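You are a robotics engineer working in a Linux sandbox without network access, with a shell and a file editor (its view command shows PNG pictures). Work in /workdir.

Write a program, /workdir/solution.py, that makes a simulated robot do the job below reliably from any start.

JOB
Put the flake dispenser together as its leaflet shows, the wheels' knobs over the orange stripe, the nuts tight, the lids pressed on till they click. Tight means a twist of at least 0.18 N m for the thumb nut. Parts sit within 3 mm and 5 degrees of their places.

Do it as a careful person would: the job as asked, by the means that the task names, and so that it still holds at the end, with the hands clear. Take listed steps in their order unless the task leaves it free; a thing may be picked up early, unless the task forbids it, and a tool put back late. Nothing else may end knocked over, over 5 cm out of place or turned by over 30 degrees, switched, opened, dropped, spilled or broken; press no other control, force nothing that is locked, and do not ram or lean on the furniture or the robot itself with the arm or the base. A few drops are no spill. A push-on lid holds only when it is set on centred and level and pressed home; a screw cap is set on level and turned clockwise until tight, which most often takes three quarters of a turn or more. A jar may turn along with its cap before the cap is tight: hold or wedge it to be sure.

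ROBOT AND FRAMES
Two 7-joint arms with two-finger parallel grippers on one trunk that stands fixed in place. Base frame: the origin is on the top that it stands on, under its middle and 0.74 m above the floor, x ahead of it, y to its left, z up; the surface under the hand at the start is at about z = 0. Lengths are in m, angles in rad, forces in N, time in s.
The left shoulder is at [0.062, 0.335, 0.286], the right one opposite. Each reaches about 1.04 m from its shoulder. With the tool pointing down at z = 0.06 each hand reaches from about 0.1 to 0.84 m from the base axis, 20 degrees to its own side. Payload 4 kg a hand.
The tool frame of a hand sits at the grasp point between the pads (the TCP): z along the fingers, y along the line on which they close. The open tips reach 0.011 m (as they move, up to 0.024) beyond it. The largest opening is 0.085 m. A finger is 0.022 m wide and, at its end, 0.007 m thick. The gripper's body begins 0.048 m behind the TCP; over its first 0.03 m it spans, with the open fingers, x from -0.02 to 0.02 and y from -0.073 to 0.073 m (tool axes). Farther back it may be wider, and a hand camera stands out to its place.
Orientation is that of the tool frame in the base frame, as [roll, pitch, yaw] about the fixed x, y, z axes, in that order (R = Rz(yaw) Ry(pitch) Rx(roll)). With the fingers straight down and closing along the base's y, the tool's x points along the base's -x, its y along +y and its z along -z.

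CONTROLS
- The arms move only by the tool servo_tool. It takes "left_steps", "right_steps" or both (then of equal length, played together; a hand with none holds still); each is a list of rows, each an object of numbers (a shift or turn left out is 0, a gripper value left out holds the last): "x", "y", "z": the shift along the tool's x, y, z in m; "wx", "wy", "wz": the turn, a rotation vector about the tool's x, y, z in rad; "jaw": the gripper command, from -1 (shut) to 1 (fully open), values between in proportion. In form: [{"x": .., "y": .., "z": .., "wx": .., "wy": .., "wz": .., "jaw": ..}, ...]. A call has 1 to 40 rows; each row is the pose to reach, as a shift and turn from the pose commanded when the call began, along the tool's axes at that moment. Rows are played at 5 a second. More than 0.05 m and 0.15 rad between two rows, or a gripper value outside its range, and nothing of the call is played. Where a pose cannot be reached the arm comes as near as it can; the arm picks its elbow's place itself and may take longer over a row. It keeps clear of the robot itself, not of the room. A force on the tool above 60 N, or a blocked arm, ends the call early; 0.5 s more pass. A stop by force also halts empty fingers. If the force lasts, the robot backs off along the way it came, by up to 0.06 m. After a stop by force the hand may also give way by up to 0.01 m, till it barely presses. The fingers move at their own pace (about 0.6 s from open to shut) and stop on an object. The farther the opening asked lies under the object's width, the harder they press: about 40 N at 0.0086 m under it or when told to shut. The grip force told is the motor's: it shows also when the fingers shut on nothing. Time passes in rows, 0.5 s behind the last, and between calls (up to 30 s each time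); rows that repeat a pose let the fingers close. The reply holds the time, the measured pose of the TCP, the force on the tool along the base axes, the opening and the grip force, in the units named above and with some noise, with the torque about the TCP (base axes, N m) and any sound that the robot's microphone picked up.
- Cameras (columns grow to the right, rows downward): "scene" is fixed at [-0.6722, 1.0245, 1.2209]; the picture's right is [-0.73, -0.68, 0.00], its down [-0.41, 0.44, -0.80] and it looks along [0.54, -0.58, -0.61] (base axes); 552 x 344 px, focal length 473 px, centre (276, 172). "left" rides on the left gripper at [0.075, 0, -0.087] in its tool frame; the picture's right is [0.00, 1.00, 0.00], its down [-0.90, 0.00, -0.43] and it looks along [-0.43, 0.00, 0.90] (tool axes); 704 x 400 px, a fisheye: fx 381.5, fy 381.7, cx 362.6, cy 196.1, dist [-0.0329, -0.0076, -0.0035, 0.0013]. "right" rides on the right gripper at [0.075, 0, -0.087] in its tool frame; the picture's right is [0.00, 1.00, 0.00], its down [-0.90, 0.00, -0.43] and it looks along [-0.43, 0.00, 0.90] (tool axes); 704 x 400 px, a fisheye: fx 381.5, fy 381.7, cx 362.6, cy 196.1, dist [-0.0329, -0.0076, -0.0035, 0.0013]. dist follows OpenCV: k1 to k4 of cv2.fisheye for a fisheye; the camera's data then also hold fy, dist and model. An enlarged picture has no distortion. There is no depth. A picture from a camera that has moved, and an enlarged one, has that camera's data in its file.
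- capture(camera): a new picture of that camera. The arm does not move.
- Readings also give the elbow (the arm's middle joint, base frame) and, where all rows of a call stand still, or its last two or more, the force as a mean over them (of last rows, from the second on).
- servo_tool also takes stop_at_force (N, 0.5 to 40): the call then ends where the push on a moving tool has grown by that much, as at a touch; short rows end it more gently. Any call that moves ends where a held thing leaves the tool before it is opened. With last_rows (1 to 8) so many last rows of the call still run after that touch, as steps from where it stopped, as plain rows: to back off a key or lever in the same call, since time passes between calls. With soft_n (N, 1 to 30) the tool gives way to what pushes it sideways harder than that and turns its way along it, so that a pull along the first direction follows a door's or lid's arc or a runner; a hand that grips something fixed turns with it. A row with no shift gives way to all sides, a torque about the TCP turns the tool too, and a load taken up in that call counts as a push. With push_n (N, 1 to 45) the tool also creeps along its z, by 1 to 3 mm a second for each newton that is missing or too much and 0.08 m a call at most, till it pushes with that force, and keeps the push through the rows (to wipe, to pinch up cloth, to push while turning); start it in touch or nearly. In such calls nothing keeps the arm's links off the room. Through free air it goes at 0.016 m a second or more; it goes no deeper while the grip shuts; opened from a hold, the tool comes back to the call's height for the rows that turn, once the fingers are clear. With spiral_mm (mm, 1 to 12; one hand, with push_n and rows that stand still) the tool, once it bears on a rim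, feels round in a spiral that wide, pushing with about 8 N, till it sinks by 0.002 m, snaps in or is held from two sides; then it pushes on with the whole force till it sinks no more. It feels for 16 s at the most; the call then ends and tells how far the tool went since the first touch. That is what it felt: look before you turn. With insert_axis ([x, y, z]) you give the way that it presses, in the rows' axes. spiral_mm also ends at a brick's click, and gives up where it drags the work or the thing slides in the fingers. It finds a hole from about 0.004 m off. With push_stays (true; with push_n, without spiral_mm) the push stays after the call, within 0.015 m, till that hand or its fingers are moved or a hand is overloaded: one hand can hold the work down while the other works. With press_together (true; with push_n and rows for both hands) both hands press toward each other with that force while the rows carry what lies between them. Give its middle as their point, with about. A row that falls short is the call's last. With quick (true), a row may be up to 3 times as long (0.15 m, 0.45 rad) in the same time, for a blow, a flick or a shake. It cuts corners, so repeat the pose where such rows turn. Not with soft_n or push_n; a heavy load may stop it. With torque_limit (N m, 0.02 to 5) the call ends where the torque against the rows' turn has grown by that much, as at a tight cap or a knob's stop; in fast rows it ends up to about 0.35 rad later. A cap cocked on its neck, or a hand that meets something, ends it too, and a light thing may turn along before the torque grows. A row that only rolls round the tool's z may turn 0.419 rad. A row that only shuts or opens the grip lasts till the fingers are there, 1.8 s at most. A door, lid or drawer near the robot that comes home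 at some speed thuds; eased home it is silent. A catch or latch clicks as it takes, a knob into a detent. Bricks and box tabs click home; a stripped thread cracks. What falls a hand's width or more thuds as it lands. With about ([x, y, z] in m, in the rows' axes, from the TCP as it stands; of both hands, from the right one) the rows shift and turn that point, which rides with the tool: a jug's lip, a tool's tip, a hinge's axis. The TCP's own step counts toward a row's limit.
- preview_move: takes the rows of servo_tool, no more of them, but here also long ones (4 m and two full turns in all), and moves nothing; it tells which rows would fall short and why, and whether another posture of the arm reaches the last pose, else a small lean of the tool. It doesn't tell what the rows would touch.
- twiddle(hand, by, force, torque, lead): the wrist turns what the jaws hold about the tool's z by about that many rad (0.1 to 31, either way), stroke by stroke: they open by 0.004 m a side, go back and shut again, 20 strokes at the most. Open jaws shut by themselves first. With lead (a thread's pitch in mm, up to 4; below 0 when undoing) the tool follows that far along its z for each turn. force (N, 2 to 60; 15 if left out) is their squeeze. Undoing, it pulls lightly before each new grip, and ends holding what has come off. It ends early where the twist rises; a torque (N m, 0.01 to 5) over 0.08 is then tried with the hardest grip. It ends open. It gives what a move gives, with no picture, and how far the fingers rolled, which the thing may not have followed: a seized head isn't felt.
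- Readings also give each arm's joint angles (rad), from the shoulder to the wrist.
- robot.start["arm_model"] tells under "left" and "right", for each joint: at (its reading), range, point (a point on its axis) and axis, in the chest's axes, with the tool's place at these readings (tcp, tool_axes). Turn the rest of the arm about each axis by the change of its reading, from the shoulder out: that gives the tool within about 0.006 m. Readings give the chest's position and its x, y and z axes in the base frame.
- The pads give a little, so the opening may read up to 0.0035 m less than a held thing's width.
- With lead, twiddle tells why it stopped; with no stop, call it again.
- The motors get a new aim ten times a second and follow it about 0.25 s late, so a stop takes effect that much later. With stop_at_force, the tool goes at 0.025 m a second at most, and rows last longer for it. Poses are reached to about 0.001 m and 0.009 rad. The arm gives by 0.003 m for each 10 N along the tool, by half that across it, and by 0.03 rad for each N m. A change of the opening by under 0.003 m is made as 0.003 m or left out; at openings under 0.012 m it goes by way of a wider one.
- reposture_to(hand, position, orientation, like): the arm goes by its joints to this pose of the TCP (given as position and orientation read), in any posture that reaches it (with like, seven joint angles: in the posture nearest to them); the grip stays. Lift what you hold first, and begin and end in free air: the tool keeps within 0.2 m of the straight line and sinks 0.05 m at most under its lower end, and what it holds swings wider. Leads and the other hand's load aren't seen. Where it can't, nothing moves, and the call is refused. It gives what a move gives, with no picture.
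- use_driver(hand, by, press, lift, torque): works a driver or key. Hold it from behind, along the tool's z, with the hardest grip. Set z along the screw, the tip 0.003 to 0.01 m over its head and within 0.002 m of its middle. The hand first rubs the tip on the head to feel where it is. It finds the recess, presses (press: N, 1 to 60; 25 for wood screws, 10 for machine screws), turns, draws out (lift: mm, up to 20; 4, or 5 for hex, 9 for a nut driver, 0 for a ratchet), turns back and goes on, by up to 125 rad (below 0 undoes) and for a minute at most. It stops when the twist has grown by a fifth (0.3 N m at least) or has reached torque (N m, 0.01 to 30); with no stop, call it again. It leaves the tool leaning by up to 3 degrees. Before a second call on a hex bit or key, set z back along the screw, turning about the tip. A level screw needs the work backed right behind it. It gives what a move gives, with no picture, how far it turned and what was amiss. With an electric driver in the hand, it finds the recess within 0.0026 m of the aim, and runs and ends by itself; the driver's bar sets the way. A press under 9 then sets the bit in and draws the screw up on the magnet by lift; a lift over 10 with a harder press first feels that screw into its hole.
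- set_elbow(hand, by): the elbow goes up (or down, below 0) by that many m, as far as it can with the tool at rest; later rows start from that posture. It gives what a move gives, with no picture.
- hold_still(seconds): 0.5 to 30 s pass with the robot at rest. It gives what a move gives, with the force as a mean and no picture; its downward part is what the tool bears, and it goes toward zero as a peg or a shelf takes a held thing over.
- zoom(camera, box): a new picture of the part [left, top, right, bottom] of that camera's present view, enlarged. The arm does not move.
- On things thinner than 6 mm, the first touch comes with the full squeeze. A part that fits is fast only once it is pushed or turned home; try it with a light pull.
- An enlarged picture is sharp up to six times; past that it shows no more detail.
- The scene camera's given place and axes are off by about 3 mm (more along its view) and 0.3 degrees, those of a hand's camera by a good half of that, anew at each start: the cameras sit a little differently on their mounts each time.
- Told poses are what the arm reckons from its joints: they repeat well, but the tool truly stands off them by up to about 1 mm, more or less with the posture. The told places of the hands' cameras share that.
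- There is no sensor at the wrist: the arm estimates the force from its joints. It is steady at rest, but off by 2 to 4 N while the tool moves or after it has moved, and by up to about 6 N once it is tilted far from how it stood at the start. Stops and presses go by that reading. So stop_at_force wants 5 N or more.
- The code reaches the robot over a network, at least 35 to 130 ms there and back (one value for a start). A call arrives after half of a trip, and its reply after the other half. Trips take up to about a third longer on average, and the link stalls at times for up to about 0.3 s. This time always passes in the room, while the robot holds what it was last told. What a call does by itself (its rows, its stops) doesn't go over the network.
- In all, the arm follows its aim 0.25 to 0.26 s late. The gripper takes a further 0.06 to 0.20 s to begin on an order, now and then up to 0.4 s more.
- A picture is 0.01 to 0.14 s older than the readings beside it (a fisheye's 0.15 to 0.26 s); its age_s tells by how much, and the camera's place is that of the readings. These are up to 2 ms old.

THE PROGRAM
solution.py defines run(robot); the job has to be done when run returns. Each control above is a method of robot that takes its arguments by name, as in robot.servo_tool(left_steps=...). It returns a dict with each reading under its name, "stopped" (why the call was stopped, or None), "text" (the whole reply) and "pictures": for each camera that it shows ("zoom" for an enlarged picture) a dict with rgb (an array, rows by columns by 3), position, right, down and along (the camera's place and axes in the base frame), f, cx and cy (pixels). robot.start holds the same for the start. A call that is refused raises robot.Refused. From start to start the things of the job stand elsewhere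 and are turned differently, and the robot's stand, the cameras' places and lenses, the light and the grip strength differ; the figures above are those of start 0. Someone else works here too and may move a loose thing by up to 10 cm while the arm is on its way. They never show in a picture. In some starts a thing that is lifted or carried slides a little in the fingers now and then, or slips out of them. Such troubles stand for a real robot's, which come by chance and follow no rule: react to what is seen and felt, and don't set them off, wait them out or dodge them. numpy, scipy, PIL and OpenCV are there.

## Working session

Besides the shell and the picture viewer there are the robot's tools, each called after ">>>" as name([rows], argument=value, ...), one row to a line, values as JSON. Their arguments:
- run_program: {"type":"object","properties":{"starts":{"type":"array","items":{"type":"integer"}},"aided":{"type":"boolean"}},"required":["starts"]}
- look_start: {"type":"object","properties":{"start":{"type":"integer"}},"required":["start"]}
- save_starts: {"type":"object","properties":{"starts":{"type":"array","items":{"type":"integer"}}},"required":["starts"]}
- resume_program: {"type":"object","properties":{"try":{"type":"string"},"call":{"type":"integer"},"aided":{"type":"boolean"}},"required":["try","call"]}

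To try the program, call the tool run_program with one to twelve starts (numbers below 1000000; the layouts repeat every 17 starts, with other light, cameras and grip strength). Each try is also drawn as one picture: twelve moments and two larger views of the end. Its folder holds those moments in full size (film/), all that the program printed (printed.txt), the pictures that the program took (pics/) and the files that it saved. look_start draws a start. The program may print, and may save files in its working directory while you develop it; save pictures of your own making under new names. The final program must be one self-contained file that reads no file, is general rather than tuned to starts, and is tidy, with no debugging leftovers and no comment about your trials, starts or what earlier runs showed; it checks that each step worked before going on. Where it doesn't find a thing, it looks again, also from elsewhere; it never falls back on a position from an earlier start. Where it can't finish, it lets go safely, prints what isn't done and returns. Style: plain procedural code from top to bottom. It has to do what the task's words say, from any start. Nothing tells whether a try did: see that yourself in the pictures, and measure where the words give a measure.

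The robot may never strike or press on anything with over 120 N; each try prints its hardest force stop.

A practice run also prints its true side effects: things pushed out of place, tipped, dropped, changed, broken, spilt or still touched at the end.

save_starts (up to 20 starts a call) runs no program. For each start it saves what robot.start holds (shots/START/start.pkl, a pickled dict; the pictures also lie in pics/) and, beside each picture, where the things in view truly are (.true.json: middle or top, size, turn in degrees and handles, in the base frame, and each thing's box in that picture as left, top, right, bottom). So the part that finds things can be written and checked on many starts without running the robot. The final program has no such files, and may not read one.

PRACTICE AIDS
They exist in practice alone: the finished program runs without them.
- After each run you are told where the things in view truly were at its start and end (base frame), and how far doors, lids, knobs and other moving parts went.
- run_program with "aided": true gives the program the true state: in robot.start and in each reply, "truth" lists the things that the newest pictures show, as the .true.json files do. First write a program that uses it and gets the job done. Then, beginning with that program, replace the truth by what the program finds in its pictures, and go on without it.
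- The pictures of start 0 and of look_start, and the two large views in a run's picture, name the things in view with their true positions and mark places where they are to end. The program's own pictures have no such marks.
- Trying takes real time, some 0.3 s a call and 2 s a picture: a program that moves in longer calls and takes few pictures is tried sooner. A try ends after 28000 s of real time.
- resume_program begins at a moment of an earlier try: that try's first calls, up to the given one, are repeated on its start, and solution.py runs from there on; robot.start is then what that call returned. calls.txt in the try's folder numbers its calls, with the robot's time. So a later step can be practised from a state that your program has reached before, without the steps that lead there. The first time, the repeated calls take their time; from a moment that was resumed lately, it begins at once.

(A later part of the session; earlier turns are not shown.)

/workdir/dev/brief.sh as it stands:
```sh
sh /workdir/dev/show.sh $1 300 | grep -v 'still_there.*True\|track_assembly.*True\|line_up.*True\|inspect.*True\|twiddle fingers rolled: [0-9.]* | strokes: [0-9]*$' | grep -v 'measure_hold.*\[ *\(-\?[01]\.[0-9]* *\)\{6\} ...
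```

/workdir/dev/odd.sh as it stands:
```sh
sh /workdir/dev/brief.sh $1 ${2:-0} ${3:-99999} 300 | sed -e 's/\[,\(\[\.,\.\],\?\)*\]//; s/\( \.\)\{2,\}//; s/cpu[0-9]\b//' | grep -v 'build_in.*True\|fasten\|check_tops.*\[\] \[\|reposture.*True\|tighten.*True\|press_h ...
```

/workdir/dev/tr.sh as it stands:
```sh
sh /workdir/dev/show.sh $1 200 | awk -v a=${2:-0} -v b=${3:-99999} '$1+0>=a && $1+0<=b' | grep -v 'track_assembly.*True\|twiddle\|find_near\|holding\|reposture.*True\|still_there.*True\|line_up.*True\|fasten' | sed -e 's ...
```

>>> run_program(starts=[221,243,244,245,246,247,248,249])

```text
start 221: the program ran to its end; ended at 3018 s after 1020 calls; force stops 0; side effects: none; picture: runs/024_start221/film.png
truly, at the start (base frame, m): dispenser base middle [0.305, 0.023, 0.047], turned -4.0 degrees; crumb catcher middle [0.363, 0.303, 0.008], turned -93.0 degrees; bridge plate middle [0.453, 0.298, 0.016], turned -93.0 degrees; pillar middle [0.367, 0.476, 0.001], turned 6.0 degrees; chute middle [0.349, -0.25, 0.035], turned -89.0 degrees; paddle wheel middle [0.263, -0.271, 0.016], turned -89.0 degrees; hopper middle [0.439, -0.248, 0.048], turned -89.0 degrees; pillar middle [0.438, 0.127, 0.001], turned -177.0 degrees; chute middle [0.273, -0.468, 0.033], turned 180.0 degrees; paddle wheel middle [0.265, -0.411, 0.016], turned -89.0 degrees; hopper middle [0.443, -0.428, 0.048], turned -89.0 degrees; thumb nut middle [0.28, 0.34, 0.006], turned -93.0 degrees; hopper lid middle [0.351, -0.34, 0.015], turned -89.0 degrees; thumb nut middle [0.303, 0.286, 0.006], turned -98.0 degrees; hopper lid middle [0.441, -0.338, 0.015], turned -89.0 degrees; hopper board middle [0.351, -0.34, 0.004], turned -89.0 degrees
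truly, at the end (base frame, m): dispenser base middle [0.305, 0.023, 0.047], turned -4.0 degrees; crumb catcher middle [0.306, 0.024, 0.012], turned -4.0 degrees; bridge plate middle [0.305, 0.023, 0.082], turned 176.0 degrees; pillar middle [0.197, 0.032, 0.043], turned -56.0 degrees; chute middle [0.351, 0.019, 0.103], turned -4.0 degrees; paddle wheel middle [0.261, 0.019, 0.108], turned -4.0 degrees; hopper middle [0.351, 0.019, 0.176], turned 86.0 degrees; pillar middle [0.413, 0.016, 0.043], turned 62.0 degrees; chute middle [0.261, 0.026, 0.103], turned 176.0 degrees; paddle wheel middle [0.351, 0.011, 0.108], turned -4.0 degrees; hopper middle [0.262, 0.027, 0.176], turned -4.0 degrees; thumb nut middle [0.413, 0.015, 0.094], turned -143.0 degrees; hopper lid middle [0.351, 0.019, 0.231], turned -4.0 degrees; thumb nut middle [0.197, 0.031, 0.094], turned -109.0 degrees; hopper lid middle [0.262, 0.027, 0.231], turned -4.0 degrees; hopper board middle [0.351, -0.34, 0.004], turned -89.0 degrees

start 243: the program ran to its end; ended at 1992 s after 716 calls; force stops 0; side effects: none; picture: runs/024_start243/film.png
truly, at the start (base frame, m): dispenser base middle [0.373, 0.0, 0.049], turned -75.0 degrees; crumb catcher middle [0.298, 0.286, 0.01], turned 95.0 degrees; bridge plate middle [0.404, 0.3, 0.018], turned -87.0 degrees; pillar middle [0.244, 0.408, 0.035], turned 108.0 degrees; chute middle [0.353, -0.18, 0.018], turned -13.0 degrees; paddle wheel middle [0.262, -0.34, 0.018], turned -32.0 degrees; hopper middle [0.44, -0.282, 0.05], turned -95.0 degrees; pillar middle [0.245, 0.174, 0.035], turned -22.0 degrees; chute middle [0.335, -0.454, 0.037], turned -95.0 degrees; paddle wheel middle [0.25, -0.426, 0.018], turned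 -95.0 degrees; hopper middle [0.425, -0.461, 0.05], turned -95.0 degrees; thumb nut middle [0.297, 0.422, 0.008], turned 21.0 degrees; hopper lid middle [0.343, -0.364, 0.017], turned -95.0 degrees; thumb nut middle [0.233, 0.226, 0.008], turned -104.0 degrees; hopper lid middle [0.433, -0.372, 0.017], turned -95.0 degrees; dispenser leaflet middle [0.592, -0.019, 0.125], turned -89.0 degrees
truly, at the end (base frame, m): dispenser base middle [0.374, 0.0, 0.049], turned -76.0 degrees; crumb catcher middle [0.374, 0.001, 0.014], turned 104.0 degrees; bridge plate middle [0.373, 0.0, 0.084], turned -76.0 degrees; pillar middle [0.4, -0.105, 0.045], turned 159.0 degrees; chute middle [0.385, -0.044, 0.105], turned -75.0 degrees; paddle wheel middle [0.356, 0.043, 0.11], turned -75.0 degrees; hopper middle [0.363, 0.044, 0.178], turned -76.0 degrees; pillar middle [0.347, 0.104, 0.045], turned -54.0 degrees; chute middle [0.363, 0.044, 0.105], turned -75.0 degrees; paddle wheel middle [0.377, -0.046, 0.11], turned -75.0 degrees; hopper middle [0.385, -0.044, 0.178], turned -75.0 degrees; thumb nut middle [0.401, -0.105, 0.096], turned 61.0 degrees; hopper lid middle [0.385, -0.044, 0.232], turned -75.0 degrees; thumb nut middle [0.347, 0.104, 0.096], turned -127.0 degrees; hopper lid middle [0.363, 0.044, 0.232], turned -76.0 degrees; hopper board middle [0.343, -0.364, 0.006], turned -95.0 degrees

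start 244: the program ran to its end; ended at 1863 s after 668 calls; force stops 0; side effects: none; picture: runs/024_start244/film.png
truly, at the start (base frame, m): dispenser base middle [0.334, 0.055, 0.057], turned 26.0 degrees; crumb catcher middle [0.352, 0.315, 0.018], turned -89.0 degrees; bridge plate middle [0.442, 0.316, 0.026], turned -89.0 degrees; pillar middle [0.424, 0.486, 0.035], turned -65.0 degrees; chute middle [0.293, -0.095, 0.026], turned 16.0 degrees; paddle wheel middle [0.3, -0.224, 0.026], turned -87.0 degrees; hopper middle [0.501, -0.083, 0.029], turned -1.0 degrees; pillar middle [0.296, 0.217, 0.043], turned -51.0 degrees; chute middle [0.353, -0.499, 0.026], turned -100.0 degrees; paddle wheel middle [0.307, -0.364, 0.026], turned -87.0 degrees; hopper middle [0.485, -0.375, 0.058], turned -87.0 degrees; thumb nut middle [0.276, 0.387, 0.016], turned -73.0 degrees; hopper lid middle [0.391, -0.29, 0.025], turned -87.0 degrees; thumb nut middle [0.364, 0.208, 0.016], turned -65.0 degrees; hopper lid middle [0.48, -0.285, 0.025], turned -87.0 degrees; dispenser leaflet middle [0.643, 0.029, 0.133], turned -88.0 degrees
truly, at the end (base frame, m): dispenser base middle [0.33, 0.057, 0.057], turned 28.0 degrees; crumb catcher middle [0.331, 0.057, 0.022], turned 28.0 degrees; bridge plate middle [0.331, 0.057, 0.092], turned 28.0 degrees; pillar middle [0.426, 0.107, 0.053], turned -117.0 degrees; chute middle [0.37, 0.078, 0.113], turned 29.0 degrees; paddle wheel middle [0.373, 0.072, 0.118], turned 29.0 degrees; hopper middle [0.291, 0.036, 0.186], turned 28.0 degrees; pillar middle [0.235, 0.006, 0.053], turned -68.0 degrees; chute middle [0.291, 0.035, 0.113], turned 28.0 degrees; paddle wheel middle [0.295, 0.029, 0.118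], turned 28.0 degrees; hopper middle [0.37, 0.078, 0.186], turned -61.0 degrees; thumb nut middle [0.235, 0.006, 0.104], turned -23.0 degrees; hopper lid middle [0.291, 0.036, 0.24], turned -62.0 degrees; thumb nut middle [0.426, 0.107, 0.104], turned -90.0 degrees; hopper lid middle [0.37, 0.078, 0.24], turned -61.0 degrees; pillar board middle [0.357, 0.315, 0.011], turned -89.0 degrees

start 245: the program ran to its end; ended at 2026 s after 728 calls; force stops 0; side effects: none; picture: runs/024_start245/film.png
truly, at the start (base frame, m): dispenser base middle [0.336, -0.024, 0.05], turned 23.0 degrees; crumb catcher middle [0.273, 0.316, 0.011], turned -77.0 degrees; bridge plate middle [0.361, 0.337, 0.019], turned -77.0 degrees; pillar middle [0.237, 0.428, 0.036], turned -116.0 degrees; chute middle [0.382, -0.245, 0.038], turned -84.0 degrees; paddle wheel middle [0.297, -0.274, 0.018], turned -84.0 degrees; hopper middle [0.471, -0.236, 0.051], turned -84.0 degrees; pillar middle [0.252, 0.195, 0.036], turned 12.0 degrees; chute middle [0.401, -0.424, 0.038], turned -84.0 degrees; paddle wheel middle [0.312, -0.414, 0.018], turned -84.0 degrees; hopper middle [0.49, -0.414, 0.051], turned -84.0 degrees; thumb nut middle [0.205, 0.282, 0.009], turned 29.0 degrees; hopper lid middle [0.391, -0.335, 0.018], turned -84.0 degrees; thumb nut middle [0.31, 0.207, 0.009], turned -137.0 degrees; hopper lid middle [0.481, -0.325, 0.018], turned -84.0 degrees; hopper board middle [0.391, -0.335, 0.007], turned -84.0 degrees
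truly, at the end (base frame, m): dispenser base middle [0.336, -0.024, 0.05], turned 23.0 degrees; crumb catcher middle [0.336, -0.023, 0.015], turned -157.0 degrees; bridge plate middle [0.335, -0.024, 0.085], turned 23.0 degrees; pillar middle [0.236, -0.065, 0.046], turned -74.0 degrees; chute middle [0.294, -0.04, 0.106], turned 23.0 degrees; paddle wheel middle [0.296, -0.046, 0.111], turned 22.0 degrees; hopper middle [0.294, -0.04, 0.179], turned 23.0 degrees; pillar middle [0.435, 0.018, 0.046], turned -29.0 degrees; chute middle [0.377, -0.006, 0.106], turned 22.0 degrees; paddle wheel middle [0.38, -0.014, 0.111], turned 22.0 degrees; hopper middle [0.377, -0.006, 0.179], turned -68.0 degrees; thumb nut middle [0.236, -0.065, 0.097], turned -55.0 degrees; hopper lid middle [0.377, -0.006, 0.233], turned -67.0 degrees; thumb nut middle [0.435, 0.018, 0.097], turned 178.0 degrees; hopper lid middle [0.294, -0.04, 0.233], turned -67.0 degrees; pillar board middle [0.278, 0.317, 0.004], turned -77.0 degrees

start 246: the program ran to its end; ended at 2000 s after 728 calls; force stops 0; side effects: none; picture: runs/024_start246/film.png
truly, at the start (base frame, m): dispenser base middle [0.281, -0.021, 0.053], turned 178.0 degrees; crumb catcher middle [0.319, 0.278, 0.014], turned -77.0 degrees; bridge plate middle [0.428, 0.263, 0.022], turned -87.0 degrees; pillar middle [0.363, 0.42, 0.031], turned -18.0 degrees; chute middle [0.302, -0.263, 0.041], turned -93.0 degrees; paddle wheel middle [0.214, -0.278, 0.022], turned -93.0 degrees; hopper middle [0.392, -0.269, 0.054], turned -93.0 degrees; pillar middle [0.259, 0.158, 0.039], turned -87.0 degrees; chute middle [0.291, -0.443, 0.041], turned -93.0 degrees; paddle wheel middle [0.206, -0.418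, 0.022], turned -93.0 degrees; hopper middle [0.199, -0.499, 0.048], turned -144.0 degrees; thumb nut middle [0.334, 0.139, 0.012], turned -69.0 degrees; hopper lid middle [0.297, -0.353, 0.021], turned -93.0 degrees; thumb nut middle [0.255, 0.22, 0.012], turned -87.0 degrees; hopper lid middle [0.386, -0.359, 0.021], turned -93.0 degrees; dispenser leaflet middle [0.586, -0.098, 0.129], turned -94.0 degrees
truly, at the end (base frame, m): dispenser base middle [0.282, -0.022, 0.053], turned 178.0 degrees; crumb catcher middle [0.283, -0.022, 0.018], turned 178.0 degrees; bridge plate middle [0.282, -0.022, 0.088], turned -2.0 degrees; pillar middle [0.174, -0.019, 0.049], turned -99.0 degrees; chute middle [0.328, -0.024, 0.109], turned -2.0 degrees; paddle wheel middle [0.238, -0.013, 0.114], turned 179.0 degrees; hopper middle [0.238, -0.02, 0.182], turned -2.0 degrees; pillar middle [0.391, -0.025, 0.049], turned -110.0 degrees; chute middle [0.238, -0.021, 0.109], turned -1.0 degrees; paddle wheel middle [0.328, -0.016, 0.114], turned 179.0 degrees; hopper middle [0.328, -0.024, 0.182], turned -2.0 degrees; thumb nut middle [0.174, -0.019, 0.1], turned -133.0 degrees; hopper lid middle [0.328, -0.024, 0.236], turned -92.0 degrees; thumb nut middle [0.39, -0.025, 0.1], turned -126.0 degrees; hopper lid middle [0.238, -0.02, 0.236], turned -2.0 degrees; hopper board middle [0.297, -0.353, 0.01], turned -93.0 degrees

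start 247: the program ran to its end; ended at 1905 s after 663 calls; force stops 0; side effects: none; picture: runs/024_start247/film.png
truly, at the start (base frame, m): dispenser base middle [0.296, 0.043, 0.055], turned -134.0 degrees; crumb catcher middle [0.333, 0.328, 0.016], turned -82.0 degrees; bridge plate middle [0.422, 0.341, 0.024], turned -82.0 degrees; pillar middle [0.26, 0.439, 0.041], turned -79.0 degrees; chute middle [0.31, -0.285, 0.041], turned 29.0 degrees; paddle wheel middle [0.294, -0.214, 0.023], turned -83.0 degrees; hopper middle [0.467, -0.174, 0.056], turned -83.0 degrees; pillar middle [0.271, 0.357, 0.041], turned 17.0 degrees; chute middle [0.399, -0.363, 0.043], turned -83.0 degrees; paddle wheel middle [0.31, -0.353, 0.023], turned -83.0 degrees; hopper middle [0.576, -0.446, 0.027], turned -53.0 degrees; thumb nut middle [0.308, 0.498, 0.006], turned -70.0 degrees; hopper lid middle [0.316, -0.429, 0.017], turned 94.0 degrees; thumb nut middle [0.274, 0.302, 0.014], turned -40.0 degrees; hopper lid middle [0.478, -0.263, 0.023], turned -83.0 degrees; dispenser leaflet middle [0.62, 0.076, 0.13], turned -85.0 degrees
truly, at the end (base frame, m): dispenser base middle [0.296, 0.044, 0.055], turned -135.0 degrees; crumb catcher middle [0.296, 0.044, 0.02], turned -135.0 degrees; bridge plate middle [0.296, 0.044, 0.09], turned -134.0 degrees; pillar middle [0.22, -0.033, 0.051], turned -16.0 degrees; chute middle [0.265, 0.012, 0.111], turned 46.0 degrees; paddle wheel middle [0.323, 0.082, 0.116], turned -134.0 degrees; hopper middle [0.328, 0.076, 0.184], turned -45.0 degrees; pillar middle [0.371, 0.121, 0.051], turned 85.0 degrees; chute middle [0.328, 0.077, 0.111], turned 45.0 degrees; paddle wheel middle [0.26, 0.017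, 0.116], turned -134.0 degrees; hopper middle [0.265, 0.013, 0.184], turned -44.0 degrees; thumb nut middle [0.371, 0.121, 0.102], turned -152.0 degrees; hopper lid middle [0.265, 0.013, 0.238], turned -134.0 degrees; thumb nut middle [0.22, -0.033, 0.102], turned -58.0 degrees; hopper lid middle [0.328, 0.076, 0.238], turned -45.0 degrees; pillar board middle [0.338, 0.328, 0.009], turned -82.0 degrees

start 248: the program ran to its end; ended at 1801 s after 648 calls; force stops 0; side effects: none; picture: runs/024_start248/film.png
truly, at the start (base frame, m): dispenser base middle [0.332, -0.028, 0.048], turned -20.0 degrees; crumb catcher middle [0.328, 0.28, 0.009], turned -84.0 degrees; bridge plate middle [0.417, 0.289, 0.017], turned -84.0 degrees; pillar middle [0.307, 0.386, 0.034], turned -17.0 degrees; chute middle [0.307, -0.298, 0.036], turned -94.0 degrees; paddle wheel middle [0.219, -0.311, 0.017], turned -94.0 degrees; hopper middle [0.397, -0.304, 0.049], turned -94.0 degrees; pillar middle [0.499, 0.157, 0.026], turned -87.0 degrees; chute middle [0.294, -0.477, 0.036], turned -94.0 degrees; paddle wheel middle [0.216, -0.394, 0.017], turned 41.0 degrees; hopper middle [0.384, -0.484, 0.049], turned -94.0 degrees; thumb nut middle [0.375, 0.16, 0.007], turned 94.0 degrees; hopper lid middle [0.301, -0.387, 0.016], turned -94.0 degrees; thumb nut middle [0.322, 0.143, 0.005], turned -141.0 degrees; hopper lid middle [0.39, -0.394, 0.016], turned -94.0 degrees; hopper board middle [0.301, -0.387, 0.005], turned -94.0 degrees
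truly, at the end (base frame, m): dispenser base middle [0.332, -0.027, 0.048], turned -21.0 degrees; crumb catcher middle [0.333, -0.026, 0.013], turned 159.0 degrees; bridge plate middle [0.333, -0.027, 0.083], turned -21.0 degrees; pillar middle [0.433, -0.065, 0.044], turned -82.0 degrees; chute middle [0.375, -0.043, 0.104], turned -21.0 degrees; paddle wheel middle [0.373, -0.051, 0.109], turned -21.0 degrees; hopper middle [0.291, -0.011, 0.177], turned -21.0 degrees; pillar middle [0.232, 0.012, 0.044], turned -120.0 degrees; chute middle [0.291, -0.011, 0.104], turned -21.0 degrees; paddle wheel middle [0.288, -0.018, 0.109], turned -21.0 degrees; hopper middle [0.376, -0.043, 0.177], turned -21.0 degrees; thumb nut middle [0.232, 0.012, 0.095], turned 35.0 degrees; hopper lid middle [0.376, -0.043, 0.232], turned -111.0 degrees; thumb nut middle [0.433, -0.066, 0.095], turned 56.0 degrees; hopper lid middle [0.291, -0.011, 0.232], turned -21.0 degrees; hopper board middle [0.301, -0.387, 0.005], turned -94.0 degrees

start 249: the program ran to its end; ended at 1930 s after 681 calls; force stops 0; side effects: none; picture: runs/024_start249/film.png
truly, at the start (base frame, m): dispenser base middle [0.236, 0.13, 0.053], turned -2.0 degrees; crumb catcher middle [0.289, 0.379, 0.014], turned -87.0 degrees; bridge plate middle [0.379, 0.384, 0.022], turned -87.0 degrees; pillar middle [0.204, 0.516, 0.031], turned -123.0 degrees; chute middle [0.323, -0.162, 0.041], turned -87.0 degrees; paddle wheel middle [0.237, -0.187, 0.021], turned -87.0 degrees; hopper middle [0.413, -0.157, 0.054], turned -87.0 degrees; pillar middle [0.266, 0.259, 0.039], turned 154.0 degrees; chute middle [0.333, -0.342, 0.041], turned -87.0 degrees; paddle wheel middle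 [0.261, -0.397, 0.019], turned -11.0 degrees; hopper middle [0.427, -0.46, 0.025], turned 94.0 degrees; thumb nut middle [0.276, 0.492, 0.012], turned 123.0 degrees; hopper lid middle [0.328, -0.252, 0.021], turned -87.0 degrees; thumb nut middle [0.324, 0.24, 0.005], turned -72.0 degrees; hopper lid middle [0.418, -0.247, 0.021], turned -87.0 degrees; hopper board middle [0.328, -0.252, 0.01], turned -87.0 degrees
truly, at the end (base frame, m): dispenser base middle [0.236, 0.131, 0.053], turned -1.0 degrees; crumb catcher middle [0.237, 0.132, 0.018], turned 179.0 degrees; bridge plate middle [0.236, 0.131, 0.088], turned 179.0 degrees; pillar middle [0.344, 0.129, 0.049], turned -55.0 degrees; chute middle [0.281, 0.131, 0.109], turned -1.0 degrees; paddle wheel middle [0.191, 0.126, 0.113], turned -1.0 degrees; hopper middle [0.191, 0.133, 0.182], turned -1.0 degrees; pillar middle [0.128, 0.133, 0.049], turned 139.0 degrees; chute middle [0.191, 0.132, 0.109], turned -1.0 degrees; paddle wheel middle [0.28, 0.124, 0.114], turned -1.0 degrees; hopper middle [0.281, 0.131, 0.182], turned 179.0 degrees; thumb nut middle [0.344, 0.129, 0.1], turned 176.0 degrees; hopper lid middle [0.281, 0.131, 0.236], turned -1.0 degrees; thumb nut middle [0.128, 0.133, 0.1], turned -119.0 degrees; hopper lid middle [0.191, 0.133, 0.236], turned -1.0 degrees; pillar board middle [0.294, 0.379, 0.007], turned -87.0 degrees
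```

```bash
cd /workdir; for s in 221 243 244 245 246 247 248 249; do echo "== $s"; sh dev/odd.sh 024_start$s 0 2000 150 | grep -v 'pick.*True\|twiddle\|dip_in.*True\|SANK\|measure_hold.*/0.[6-9]' | head -40; done
```

```text
== 221
 58 123 search [base@[306 23 -11],leaflet@[601 11 125],hopper board@[349 -340 -9],pillar board@[371 302 -7]] cpu19
 58 123 search [catcher@[365 303 8],plate@[455 298 17],chute@[351 -251 35],chute@[274 -469 34],lid@[352 -341 15],lid@[442 -340 15],wheel@[265 -272 16]
 58 123 search [pillar@[368 476 0]] cpu18
 73 192 give_up catcher@[364 302 8] 
 80 205 search [catcher@[380 246 7]] cpu19
 80 205 find_near [364 302 8] cpu20
 80 205 pick catcher@[365 302 9] plan(left c9 t0/0 w55/75) -> False w 75.2 cpu20
 194 511 holding right -> False 
 194 511 put_down right . -> True 
 265 685 lower left [0. -0.1 3. 0.1 -0.5 -0.1] 
 555 1702 # heard: thud | stopped in row 13 (right hand): the held thing left the tool
 555 1702 travel right -> False 
A hopper has slipped out of the fingers and will be fetched again.
 562 1713 search [hopper@[336 21 56]] cpu34
 562 1713 find_near [410 -95 215] cpu34
 562 1713 holding right -> False cpu34
 562 1713 line_up right hopper-45 -> False [0. 0. 0. -0. 0. -0.] cpu34
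 562 1713 holding right -> False 
 562 1713 holding right -> False 
 562 1713 holding right -> False 
 562 1713 holding right -> False 
 568 1755 look_at_seat right hopper-45 sc 0.36/0.41 
 592 1813 lower right [0. 0.2 2. 0. 0.1 -0.2] 
 607 1854 give_up hopper@[331 21 45] 
 607 1854 make_room hopper@[331 21 45] hopper+45 cpu23
 664 2004 search [hopper@[316 22 44]] cpu54
 664 2004 find_anywhere cpu57
 674 2062 give_up hopper@[311 23 39] 
 674 2062 make_room hopper@[311 23 39] hopper+45 cpu26
 727 2204 search [hopper@[329 22 45]] cpu55
 727 2204 find_anywhere cpu57
 737 2262 give_up hopper@[327 21 40] 
 737 2262 make_room hopper@[327 21 40] hopper+45 cpu26
 790 2408 search [hopper@[324 21 44]] cpu55
 790 2408 find_anywhere cpu59
 804 2481 give_up hopper@[319 22 40] 
 804 2481 make_room hopper@[319 22 40] hopper+45 cpu28
 858 2624 search [hopper@[329 -74 29]] cpu52
 858 2624 find_anywhere cpu54
 884 2729 holding left -> False 
== 243
 58 128 search [base@[374 0 -7],leaflet@[580 -19 136],hopper board@[343 -365 -9],pillar board@[315 295 -6]] cpu20
 58 128 search [catcher@[299 287 10],plate@[404 301 19],chute@[336 -454 36],chute@[354 -179 18],lid@[433 -372 16],lid@[343 -364 16],wheel@[251 -427 17
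 58 128 search [] 
 189 438 lower left [0.6 0. 24.9 0. -0. -0.2] 
 192 444 sink left plate+0 -> True [-1.7 1.4 2.5 -2. -0.4 0.3] 
 200 460 look_at_seat left plate+0 -> plate@[374 0 88] [-0. -0.7 4.3 -1.8 -0.9 0.3] sc 0.83/0.83 
 221 498 lower left [-0.1 0.6 7.1 -0. 0.3 -0. ] 
 224 506 sink left plate+0 -> True [-1.5 2.1 -1.4 0.1 -0.3 0.2] 
 401 1251 holding right -> False 
 401 1251 put_down right . -> True 
 417 1290 route right 
 419 1306 route right 
 419 1306 travel right -> False cpu10
 419 1306 put_down right . -> False cpu10
 426 1325 holding right -> False 
 426 1325 put_down right . -> True 
 426 1325 set_aside right 
 712 1980 move left -> fell short 
real 2193 s, in calls 1595 s, cpu 267, sim 1991.7
== 244
 58 128 search [base@[332 54 -1],leaflet@[636 29 139],hopper board@[391 -293 -2],pillar board@[356 314 -2]] cpu20
 58 128 search [catcher@[352 315 18],plate@[442 316 27],chute@[293 -95 27],chute@[354 -500 27],lid@[481 -286 24],lid@[391 -291 24],wheel@[308 -365 26]
 58 128 search [] 
 274 782 lower left [-0.3 -0.1 8.2 0.1 0.2 0.1] 
 277 791 sink left nut-108 -> True [-2.2 -1.5 -1. -0. -0.5 0.7] 
 323 1064 holding left -> False 
 323 1064 put_down left . -> True 
 383 1214 holding right -> False 
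 383 1214 put_down right . -> True 
 617 1763 move right -> fell short 
 664 1851 move right -> fell short 
real 2112 s, in calls 1532 s, cpu 239, sim 1862.7
== 245
 58 124 search [base@[336 -25 -5],leaflet@[598 14 129],hopper board@[390 -335 -8],pillar board@[276 319 -14]] cpu20
 58 124 search [catcher@[273 317 10],plate@[361 338 19],chute@[401 -424 38],chute@[382 -245 39],lid@[392 -335 18],lid@[481 -325 18],wheel@[298 -274 19
 58 124 search [] 
 185 428 # the held thing left the tool
 185 428 travel left -> False 
A plate has slipped out of the fingers and will be fetched again.
 194 446 search [plate@[361 338 19]] cpu15
 194 446 find_near [360 338 112] cpu15
 194 446 holding left -> False cpu15
 194 446 line_up left plate+0 -> False [0. 0. 0. 0. 0. -0.] cpu15
 194 446 holding left -> False 
 194 446 holding left -> False 
 194 446 holding left -> False 
 194 446 holding left -> False 
 202 478 look_at_seat left plate+0 sc 0.19/0.20 
 229 536 lower left [-0.1 -0.2 7.3 0.1 -0. 0.1] 
 513 1539 # the held thing left the tool
A hopper has slipped out of the fingers and will be fetched again.
 520 1550 review -> [lid@[481 -325 18]] 
 520 1550 search [hopper@[476 -287 51]] cpu50
 520 1550 find_near [472 -235 171] cpu51
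 520 1550 holding right -> False cpu51
 520 1550 pick hopper@[471 -236 52] plan(right c4 t0/0 w59/79) -> False w 67.8 cpu51
 576 1704 lower right [0.5 0.3 2.2 0.1 -0. -0.1] 
 577 1704 sink right hopper-45 -> True [0.1 0.2 2.2 -0. 0.2 -0.1] 
 627 1795 move right -> fell short 
 679 1904 search [lid@[481 -326 17]] cpu25
 679 1904 find_anywhere cpu28
 724 2015 move right -> fell short 
real 2250 s, in calls 1567 s, cpu 335, sim 2026.2
== 246
 58 130 search [base@[283 -21 -9],leaflet@[588 -100 117],hopper board@[295 -349 -5],pillar board@[342 255 -4]] cpu20
 58 130 search [catcher@[319 279 14],plate@[428 264 23],chute@[291 -443 42],chute@[302 -263 41],lid@[297 -353 21],lid@[386 -359 21],wheel@[214 -278 21
 58 130 search [] 
 194 449 lower left [1. 0.1 9. 0. -0.1 -0.1] 
 221 509 # heard: thud | the held thing left the tool
 221 509 travel left -> False 
A nut has slipped out of the fingers and will be fetched again.
 229 522 search [nut@[291 90 4]] cpu15
 229 522 find_near [324 114 129] cpu15
 229 522 holding left -> False cpu15
 229 522 line_up left nut+108 -> False [0. 0. 0. -0. -0. 0.] cpu15
 229 522 holding left -> False 
 229 522 holding left -> False 
 229 522 holding left -> False 
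 229 522 holding left -> False 
 237 553 look_at_seat left nut+108 sc 0.12/0.15 
 255 600 give_up nut@[291 90 3] 
 261 610 search [nut@[236 77 4]] cpu14
 261 610 find_near [291 90 3] cpu14
 261 610 pick nut@[292 89 3] plan(right c6 t0/0 w28/48) -> False w 48.4 cpu14
 332 936 lower right [0.2 -0.1 7.8 -0.1 -0.1 -0. ] 
 458 1406 holding left -> False 
 458 1406 put_down left . -> True 
 523 1565 holding left -> False 
 523 1565 put_down left . -> True 
 675 1893 move right -> fell short 
 724 1987 move right -> fell short 
real 2184 s, in calls 1546 s, cpu 292, sim 2000.0
== 247
 58 136 search [base@[296 42 -3],leaflet@[613 82 133],hopper board@[388 -275 -5],pillar board@[335 331 -5]] cpu20
 58 136 search [catcher@[334 328 16],plate@[422 341 24],chute@[399 -364 43],chute@[310 -285 41],lid@[478 -264 22],lid@[317 -429 16],wheel@[310 -354 23
 58 136 search [] 
 289 856 lower right [0.2 0.9 9.6 0.1 0. -0. ] 
 520 1587 holding right -> False 
 520 1587 put_down right . -> True 
 609 1792 move right -> fell short 
 659 1892 move right -> fell short 
real 2091 s, in calls 1511 s, cpu 236, sim 1905.0
== 248
 58 131 search [base@[332 -28 -11],leaflet@[582 -146 133],hopper board@[300 -389 -9],pillar board@[335 281 -8]] cpu19
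 58 131 search [catcher@[328 281 9],plate@[417 290 18],chute@[294 -477 36],chute@[307 -298 36],lid@[301 -388 16],lid@[390 -394 16],wheel@[215 -394 17]
 58 131 search [] 
 194 451 lower left [-0.2 -0.5 3.6 -0.1 -0.6 0.2] 
 228 517 lower left [-1.1 -0.1 3.6 0.1 -0.3 0. ] 
 450 1388 lower left [1.2 -0.5 2.1 0. -0.1 -0.1] 
 452 1391 holding left -> False 
 452 1391 put_down left . -> True 
 597 1702 move right -> fell short 
 644 1788 move right -> fell short 
real 2056 s, in calls 1466 s, cpu 245, sim 1800.8
== 249
 58 126 search [base@[233 129 4],leaflet@[557 167 131],hopper board@[327 -250 -5],pillar board@[291 378 -1]] cpu21
 58 126 search [catcher@[288 380 14],plate@[378 385 22],chute@[332 -342 41],chute@[322 -162 42],lid@[417 -247 20],lid@[327 -252 21],wheel@[237 -187 22
 58 126 search [] 
 206 502 lower left [0.4 -0.7 4.4 0.1 -0.7 -0.1] 
 543 1632 holding right -> False 
 543 1632 put_down right . -> True 
 677 1918 move left -> fell short 
real 2125 s, in calls 1528 s, cpu 250, sim 1930.4
```

```bash
cd /workdir && sh dev/tr.sh 024_start221 545 900 | cut -c1-200; cat src/35_search.py
```

```text
 547 1681 inspect hopper@[440 -249 49] right -> True [0.5 0.2 -0.2 0. 0. -0.5] tilt 0 cpu4
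 554 1699 pick hopper@[441 -249 49] plan(right c4 t0/0 w59/79) -> True w 58.9 
 555 1702 # heard: thud | stopped in row 13 (right hand): the held thing left the tool
 555 1702 travel right -> False 
 562 1713 search [hopper@[336 21 56]] cpu34
 562 1713 line_up right hopper-45 -> False [0. 0. 0. -0. 0. -0.] cpu34
 568 1755 look_at_seat right hopper-45 sc 0.36/0.41 
 575 1775 inspect hopper@[443 -429 50] right -> True [0. 0.1 -0.1 -0. -0. 0.5] tilt 0 cpu4
 583 1796 pick hopper@[443 -429 50] plan(right c4 t0/0 w59/79) -> True w 59.2 
 588 1806 measure_hold right [0.6 0.6 0.1 -0.3 -0.4 0. ] sc 0.71/0.71 
 590 1808 measure_hold right [-0.1 -0. -0.1 0.1 0. 0. ] sc 0.70/0.70 
 592 1813 lower right [0. 0.2 2. 0. 0.1 -0.2] 
 593 1813 measure_hold right [,[.,.],[.,.],[.,.],[.,.],[.,.],[.,.],[.,.],[.,.],[.,.],[.,.]] [0.3 0.1 0.2 0. -0.3 -0. ] s
 593 1813 sink right hopper-45 -> True [0.1 0.4 1.8 -0.2 0.1 -0.2] 
 601 1829 look_at_seat right hopper-45 -> hopper@[263 25 177] [0. -0. 1. -0.2 -0.3 0. ] sc 0.67/0.67 
 607 1854 inspect hopper@[336 21 56] None -> True [-5.3 0.3 -10.8 13.4 179.5 -0. ] tilt 90 
 607 1854 give_up hopper@[331 21 45] 
 607 1854 make_room hopper@[331 21 45] hopper+45 cpu23
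 664 2004 search [hopper@[316 22 44]] cpu54
 664 2004 find_anywhere cpu57
 674 2062 inspect hopper@[316 22 44] None -> True [-4.7 0.5 -5. -3.3 -0.7 0.1] tilt 90 cpu4
 674 2062 give_up hopper@[311 23 39] 
 674 2062 make_room hopper@[311 23 39] hopper+45 cpu26
 727 2204 search [hopper@[329 22 45]] cpu55
 727 2204 find_anywhere cpu57
 737 2262 inspect hopper@[329 22 45] None -> True [-2.2 -1. -4.4 -0. -0. -0.1] tilt 90 cpu5
 737 2262 give_up hopper@[327 21 40] 
 737 2262 make_room hopper@[327 21 40] hopper+45 cpu26
 790 2408 search [hopper@[324 21 44]] cpu55
 790 2408 find_anywhere cpu59
 804 2481 inspect hopper@[324 21 44] None -> True [-4.1 0.3 -3.5 -11.1 -176.6 -3.6] tilt 90 cpu4
 804 2481 give_up hopper@[319 22 40] 
 804 2481 make_room hopper@[319 22 40] hopper+45 cpu28
 858 2624 search [hopper@[329 -74 29]] cpu52
 858 2624 find_anywhere cpu54
 866 2673 inspect hopper@[329 -74 29] left -> True [-0.7 0.8 -0.6 -0.1 -0.4 0.5] tilt 91 cpu6
 876 2708 pick hopper@[328 -74 28] plan(left c20 t26/75 w59/67) -> True w 59.2 
 880 2721 measure_hold left [-1.2 -0.1 -0.4 -0.3 0.7 0.5] sc 0.55/0.56 
 882 2726 lower left [-0.5 -0.6 -0.4 -0.3 -0. 0.3] 
 884 2729 put_down left -> True 
 893 2753 inspect hopper@[159 159 37] right -> True [0.9 -1.1 0.6 0.3 0. 1.2] tilt 0 cpu4
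# ---------------------------------------------------------------- searching pictures for things

VOXEL = 3 * MM
HEADINGS = 8
TELLING_COLOURS = (WOOD, WHITE, BLACK, TEAL, ORANGE)
# Added to the score of an upturned part, as a nut then shows more faint edges and the catcher fewer.
UPTURNED = {"nut": 0.05, "catcher": -0.1}


def colour_shares(tone, usual):
    """How much each tone looks like each of the telling colours, from 0 to 1."""
    light, red = tone[..., 0] - usual[0], tone[..., 1] - usual[1]
    teal, orange = np.clip((-red - 0.12) / 0.12, 0, 1), np.clip((red - 0.38) / 0.15, 0, 1)
    plain = 1 - teal - orange
    return np.stack([np.clip((red - 0.1) / 0.1, 0, 1) * plain, np.clip((light - 0.1) / 0.25, 0, 1) * plain,
                     np.clip((0.15 - light) / 0.4, 0, 1) * plain, teal, orange], -1)


def overhead_clues(view):
    """Edges by heading and colours of a view, redrawn as if the camera looked straight down.

    Gives the layers, the last of which marks what is in sight, and their focal length.
    """
    eye, focal = view.camera[:3, 3], 130
    slants = (np.arange(-450, 450, dtype=np.float32) + 0.5) / (3 * focal)
    ground = eye + eye[2] * np.dstack([*np.meshgrid(slants, slants, indexing="ij"), -np.ones((900, 900))])
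    level = int(np.clip(np.log2(view.focal / (3 * focal)), 0, 3))
    tone = cv2.remap(view.layers[level], (project(view, ground) / 2 ** level).astype(np.float32), None,
                     cv2.INTER_LINEAR, borderMode=cv2.BORDER_REPLICATE)
    seen = in_sight(view, ground[4::9, 4::9].reshape(-1, 3)).reshape(100, 100)
    seen = np.kron(ndimage.binary_erosion(seen), np.ones((3, 3), np.float32))
    along_x, along_y = (cv2.Sobel(tone, cv2.CV_32F, *order, scale=0.375) for order in ((0, 1), (1, 0)))
    energy = (along_x ** 2 + along_y ** 2).sum(2)
    doubled = np.arctan2(2 * (along_x * along_y).sum(2), (along_x ** 2 - along_y ** 2).sum(2))
    strength = energy / (energy + 0.01) * (energy > 0.4 * cv2.dilate(energy, np.ones((3, 3))))
    layers = []
    for heading in range(HEADINGS):
        response = strength * np.clip(3 * np.cos(doubled - 2 * np.pi * heading / HEADINGS) - 1.6, 0, 1)
        layers.append(cv2.dilate(response, np.ones((3, 3))))
    layers += list(np.moveaxis(colour_shares(tone, view.usual), 2, 0))
    layers = [cv2.resize(layer, (300, 300), interpolation=cv2.INTER_AREA) * seen for layer in layers]
    return np.dstack([*layers, seen]), focal


def clue_volume(views, low, high):
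    """For each voxel of a box, the mean of the clues that the views show there, from 0 to 255."""
    low = np.asarray(low, float)
    xs, ys, zs = (np.arange(low[axis], high[axis], VOXEL) for axis in range(3))
    maps = [(view.camera[:3, 3], *overhead_clues(view)) for view in views]
    clues = np.zeros((HEADINGS + len(TELLING_COLOURS), len(zs), len(xs), len(ys)), np.uint8)
    for level, z in enumerate(zs):
        total = np.zeros((len(xs), len(ys), len(clues) + 1), np.float32)
        for eye, layers, focal in maps:
            rows, columns = ((places - at) * focal / max(eye[2] - z, 0.01) + len(layers) / 2
                             for places, at in zip((xs, ys), eye))
            (top, bottom), (left, right) = (np.searchsorted(line, (0, len(layers))) for line in (rows, columns))
            total[top:bottom, left:right] += layers[rows[top:bottom].astype(int)][:, columns[left:right].astype(int)]
        clues[:, level] = np.moveaxis(255 * total[..., :-1] / (total[..., -1:] + 0.3), 2, 0)
    return Record(low=low, clues=clues)


def coloured_patches(shape, eye, first=WOOD):
    """Points of a model that are seen from eye and their colours, for the colours from this first one on."""
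    targets = shape.skin[::max(1, len(shape.skin) // 150)]
    rays = 0.85 * targets + 0.15 * shape.middle - eye
    depth = first_hit(shape.solids, eye, rays)
    points = eye + (rays * np.minimum(depth, 9)[:, None])[np.isfinite(depth)]
    opaque = shape.solids[shape.solids[:, 7] > CLEAR]
    colours = opaque[np.abs(distances(opaque, points)).argmin(1), 7].astype(int)
    return points[colours >= first], colours[colours >= first]


def evenly(count, most):
    return np.unique(np.linspace(0, count - 1, min(count, most)).round().astype(int))


def propose(volume, kind, up, heights, most):
    """The likeliest poses, with their scores, of a thing whose direction up points upward.

    heights bounds where its lowest point may be.
    """
    shape, tipped = SHAPES[kind], standing_on(up)
    edges = outline(shape, shape.middle + 0.5 * up)
    level = np.flatnonzero((np.abs(edges.directions @ up) < 0.45) & (edges.colours != CLEAR))
    inner = edges.colours[level] == HOLE
    chosen = np.r_[level[~inner][evenly((~inner).sum(), 36)], level[inner][evenly(inner.sum(), 12)]]
    patches, colours = coloured_patches(shape, shape.middle + 0.5 * up)
    tinted = [index for colour in set(colours) if kind != "hopper"
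              for index in np.flatnonzero(colours == colour)[evenly((colours == colour).sum(), 20)]]
    points = np.vstack([edges.points[chosen], patches[tinted]]) - shape.middle
    below = -((shape.skin - shape.middle) @ up).min()
    _, levels, rows, columns = volume.clues.shape
    rises = np.round(points @ up / VOXEL).astype(int)
    first, last = np.round((np.array(heights) + below - volume.low[2]) / VOXEL).astype(int)
    first, last = max(first, 0), min(last + 1, levels)
    margin = int(np.linalg.norm(carry(tipped, points)[:, :2], axis=1).max() / VOXEL) + 2
    folds = KINDS[kind].folds if abs(up[2]) == 1 else 1
    yaws = np.linspace(0, 2 * np.pi / max(folds, 1), int(3 * margin / folds) if folds else 1, endpoint=False)
    if kind == "leaflet":
        yaws = np.arange(-115, -64, 1.5) * DEG
    best = np.zeros((last - first, rows, columns), np.uint16)
    best_yaw = np.zeros(best.shape, np.float32)
    for yaw in yaws:
        facing = turn(Z * yaw) @ tipped
        across = carry(facing, edges.directions[chosen])
        headings = np.round(np.arctan2(across[:, 0], -across[:, 1]) * HEADINGS / np.pi).astype(int) % HEADINGS
        channels = np.r_[headings, HEADINGS + colours[tinted] - WOOD].astype(int)
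        cells = margin - np.round(carry(facing, points)[:, :2] / VOXEL).astype(int)
        total = np.zeros((len(best), rows + 2 * margin, columns + 2 * margin), np.uint16)
        for channel, rise, (row, column) in zip(channels, rises, cells):
            if first + rise >= 0 and last + rise <= levels:
                total[:, row:row + rows, column:column + columns] += volume.clues[channel, first + rise:last + rise]
        total = total[:, margin:-margin, margin:-margin]
        np.putmask(best_yaw, total > best, yaw)
        np.maximum(best, total, out=best)
    flat, found = best.max(0), []
    for _ in range(most):
        row, column = np.unravel_index(flat.argmax(), flat.shape)
        height = best[:, row, column].argmax()
        place = shift(*volume.low + VOXEL * np.array([row, column, first + height]))
        pose = place @ turn(Z * best_yaw[height, row, column]) @ tipped @ shift(*-shape.middle)
        found.append((flat[row, column] / 255 / len(points), pose))
        flat[max(row - 5, 0):row + 6, max(column - 5, 0):column + 6] = 0
    return found


def tints_at(view, points):
    columns, rows = project(view, points).round().astype(int).T
    return colour_shares(view.layers[0][rows, columns], view.usual)


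def colour_agreement(shape, pose, views, screens):
    """The share of a model's surface that has its colour in the pictures; a plain one must look plain."""
    shares = [0.5]
    for view in views:
        points, colours = coloured_patches(shape, carry(inverse(pose), view.camera[:3, 3]), METAL)
        points = carry(pose, points)
        seen = in_sight(view, points, screens) & ((colours > WHITE) | (colours <= WHITE).all())
        tints, colours = tints_at(view, points[seen]), colours[seen]
        shares += list(np.where(colours > WHITE, tints[np.arange(len(tints)), colours - WOOD], 1 - tints[:, 3:].sum(1)))
    return np.mean(shares) if len(shares) > 1 and CLEAR not in shape.solids[:, 7] else 1.0


def wood_agreement(shape, pose, views, screens):
    """The share of a board's wooden holders of which the pictures show something."""
    shares = []
    for solid in shape.solids[shape.solids[:, 7] == WOOD]:
        points = carry(pose, solid[:3] + solid[3:6] * np.array(list(product((-0.9, 0, 0.9), (-0.9, 0, 0.9), (0, 1)))))
        tints = [tints_at(view, points[in_sight(view, points, screens)])[:, 0] for view in views]
        shares.append(np.sort(np.concatenate([[0], *tints]))[-6:].mean())
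    return np.mean(shares)


def share_in_sight(kind, pose, view, screens=()):
    skin = SHAPES[kind].skin
    return in_sight(view, carry(pose, skin[evenly(len(skin), 30)]), screens).mean()


def best_views(kind, pose, views, most=4):
    """The views that show most of a thing, and most closely. Of the leaflet, each shows only a piece."""
    if kind == "leaflet":
        return views
    worth = [share_in_sight(kind, pose, view) ** 2 / gap(view.camera, pose)[0] for view in views]
    return [views[index] for index in np.argsort(worth)[::-1][:most] if worth[index] > 0.3 * max(worth)]


def match(kind, guess, views, loose, reach, screens=()):
    """Fits a thing to the views, with its freedom along the room's axes. Gives its pose and a score from 0 to 1."""
    shape, place = SHAPES[kind], shift(*guess[:3, 3])
    facing = inverse(place) @ guess
    place, score = fit([(shape, facing)], place, views, loose, reach, screens)
    colouring = wood_agreement if "board" in kind else colour_agreement
    return place @ facing, score * (0.3 + 0.7 * colouring(shape, place @ facing, views, screens))


def levelled(kind, pose):
    """The nearest pose in which a thing lies flat."""
    ups = np.vstack([carry(same, np.array(KINDS[kind].ups)) for same in symmetries(kind)])
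    return pose @ inverse(standing_on(pose[2, :3], onto=ups[np.argmax(ups @ pose[2, :3])]))


def lies_flat(kind, pose):
    return gap(pose, levelled(kind, pose))[1] < 0.1 * DEG


def misfit(kind, pose, screens):
    """By how much a thing is inside something, afloat, or tilted away from anything to lean on."""
    skin = carry(pose, SHAPES[kind].skin)
    spaces = [skin[:, 2].min() - world.table, 1]
    for shape, place in screens:
        apart, holes = distances(shape.solids, carry(inverse(place), skin)), shape.solids[:, 7] == HOLE
        spaces += list(np.maximum(apart[:, ~holes], -apart[:, holes].min(1, initial=1, keepdims=True)).min(0))
    return max(-min(spaces), sorted(spaces)[0 if lies_flat(kind, pose) else 1])


def likelihood(kind, pose, score, screens):
    """A fit's score, amended where the thing is tilted, upside down or not properly supported."""
    if kind in FURNISHINGS:
        return score
    if pose[2, 2] < -0.5 and not KINDS[kind].flips:
        score += UPTURNED.get(kind, -0.03)
    doubt = np.interp(misfit(kind, pose, screens) / MM, (1.5, 6.5), (0, 0.15))
    return score - doubt - 0.04 * (not lies_flat(kind, pose))


def settle(kind, guess, views, reach=7 * MM, screens=()):
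    """Fits a thing that lies about: flat, unless the views or its neighbours show it tilted.

    Gives its pose and score.
    """
    views, flat = best_views(kind, guess, views), freedom(8, [0.01, 0.01, 15])
    if kind in FURNISHINGS:
        return match(kind, guess, views, freedom(8, 1) if kind == "leaflet" else flat, reach, screens)
    pose, score = match(kind, guess, views, freedom(8, 15), reach, screens)
    if not KINDS[kind].folds:
        pose = pose @ turn(Z * np.arctan2(pose[2, 1], pose[2, 0]))
    fits, tilt = [(pose, score)], gap(pose, levelled(kind, pose))[1]
    if score > 0.25 and tilt < 25 * DEG:
        fits += [match(kind, levelled(kind, start), views, flat, near, screens)
                 for start, near in [(pose, 3 * MM), (guess, reach)][:1 + (tilt > 3 * DEG)]]
    return max(fits, key=lambda found: likelihood(kind, *found, screens))


def settle_closely(kind, guess, views, screens):
    """Settles a thing from several tilts, heights and sides and keeps the likeliest, as some look much the same."""
    views, middle = best_views(kind, guess, views), shift(*carry(guess, SHAPES[kind].middle))
    tilts = [tilt * DEG * carry(turn(Z * heading * DEG), X)
             for tilt in (20, 45)[:1 + (kind == "nut")] for heading in range(0, 360, 60)]
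    starts = [middle @ turn(tilt) @ inverse(middle) @ guess for tilt in tilts]
    starts += [raised(guess, rise * MM) for rise in (0, -4, 4)]
    fits = [match(kind, start, views, freedom(8, 15), 5 * MM, screens) for start in starts]
    fits.sort(key=lambda found: -found[1])
    fits = [settle(kind, start, views, 3 * MM, screens) for start in [pose for pose, _ in fits[:2]] + starts[-3:]]
    pose, _ = max(fits, key=lambda found: likelihood(kind, *found, screens))
    fits += [settle(kind, pose @ change, views, 5 * MM, screens) for change in lookalikes(kind)]
    return max(fits, key=lambda found: likelihood(kind, *found, screens))
```

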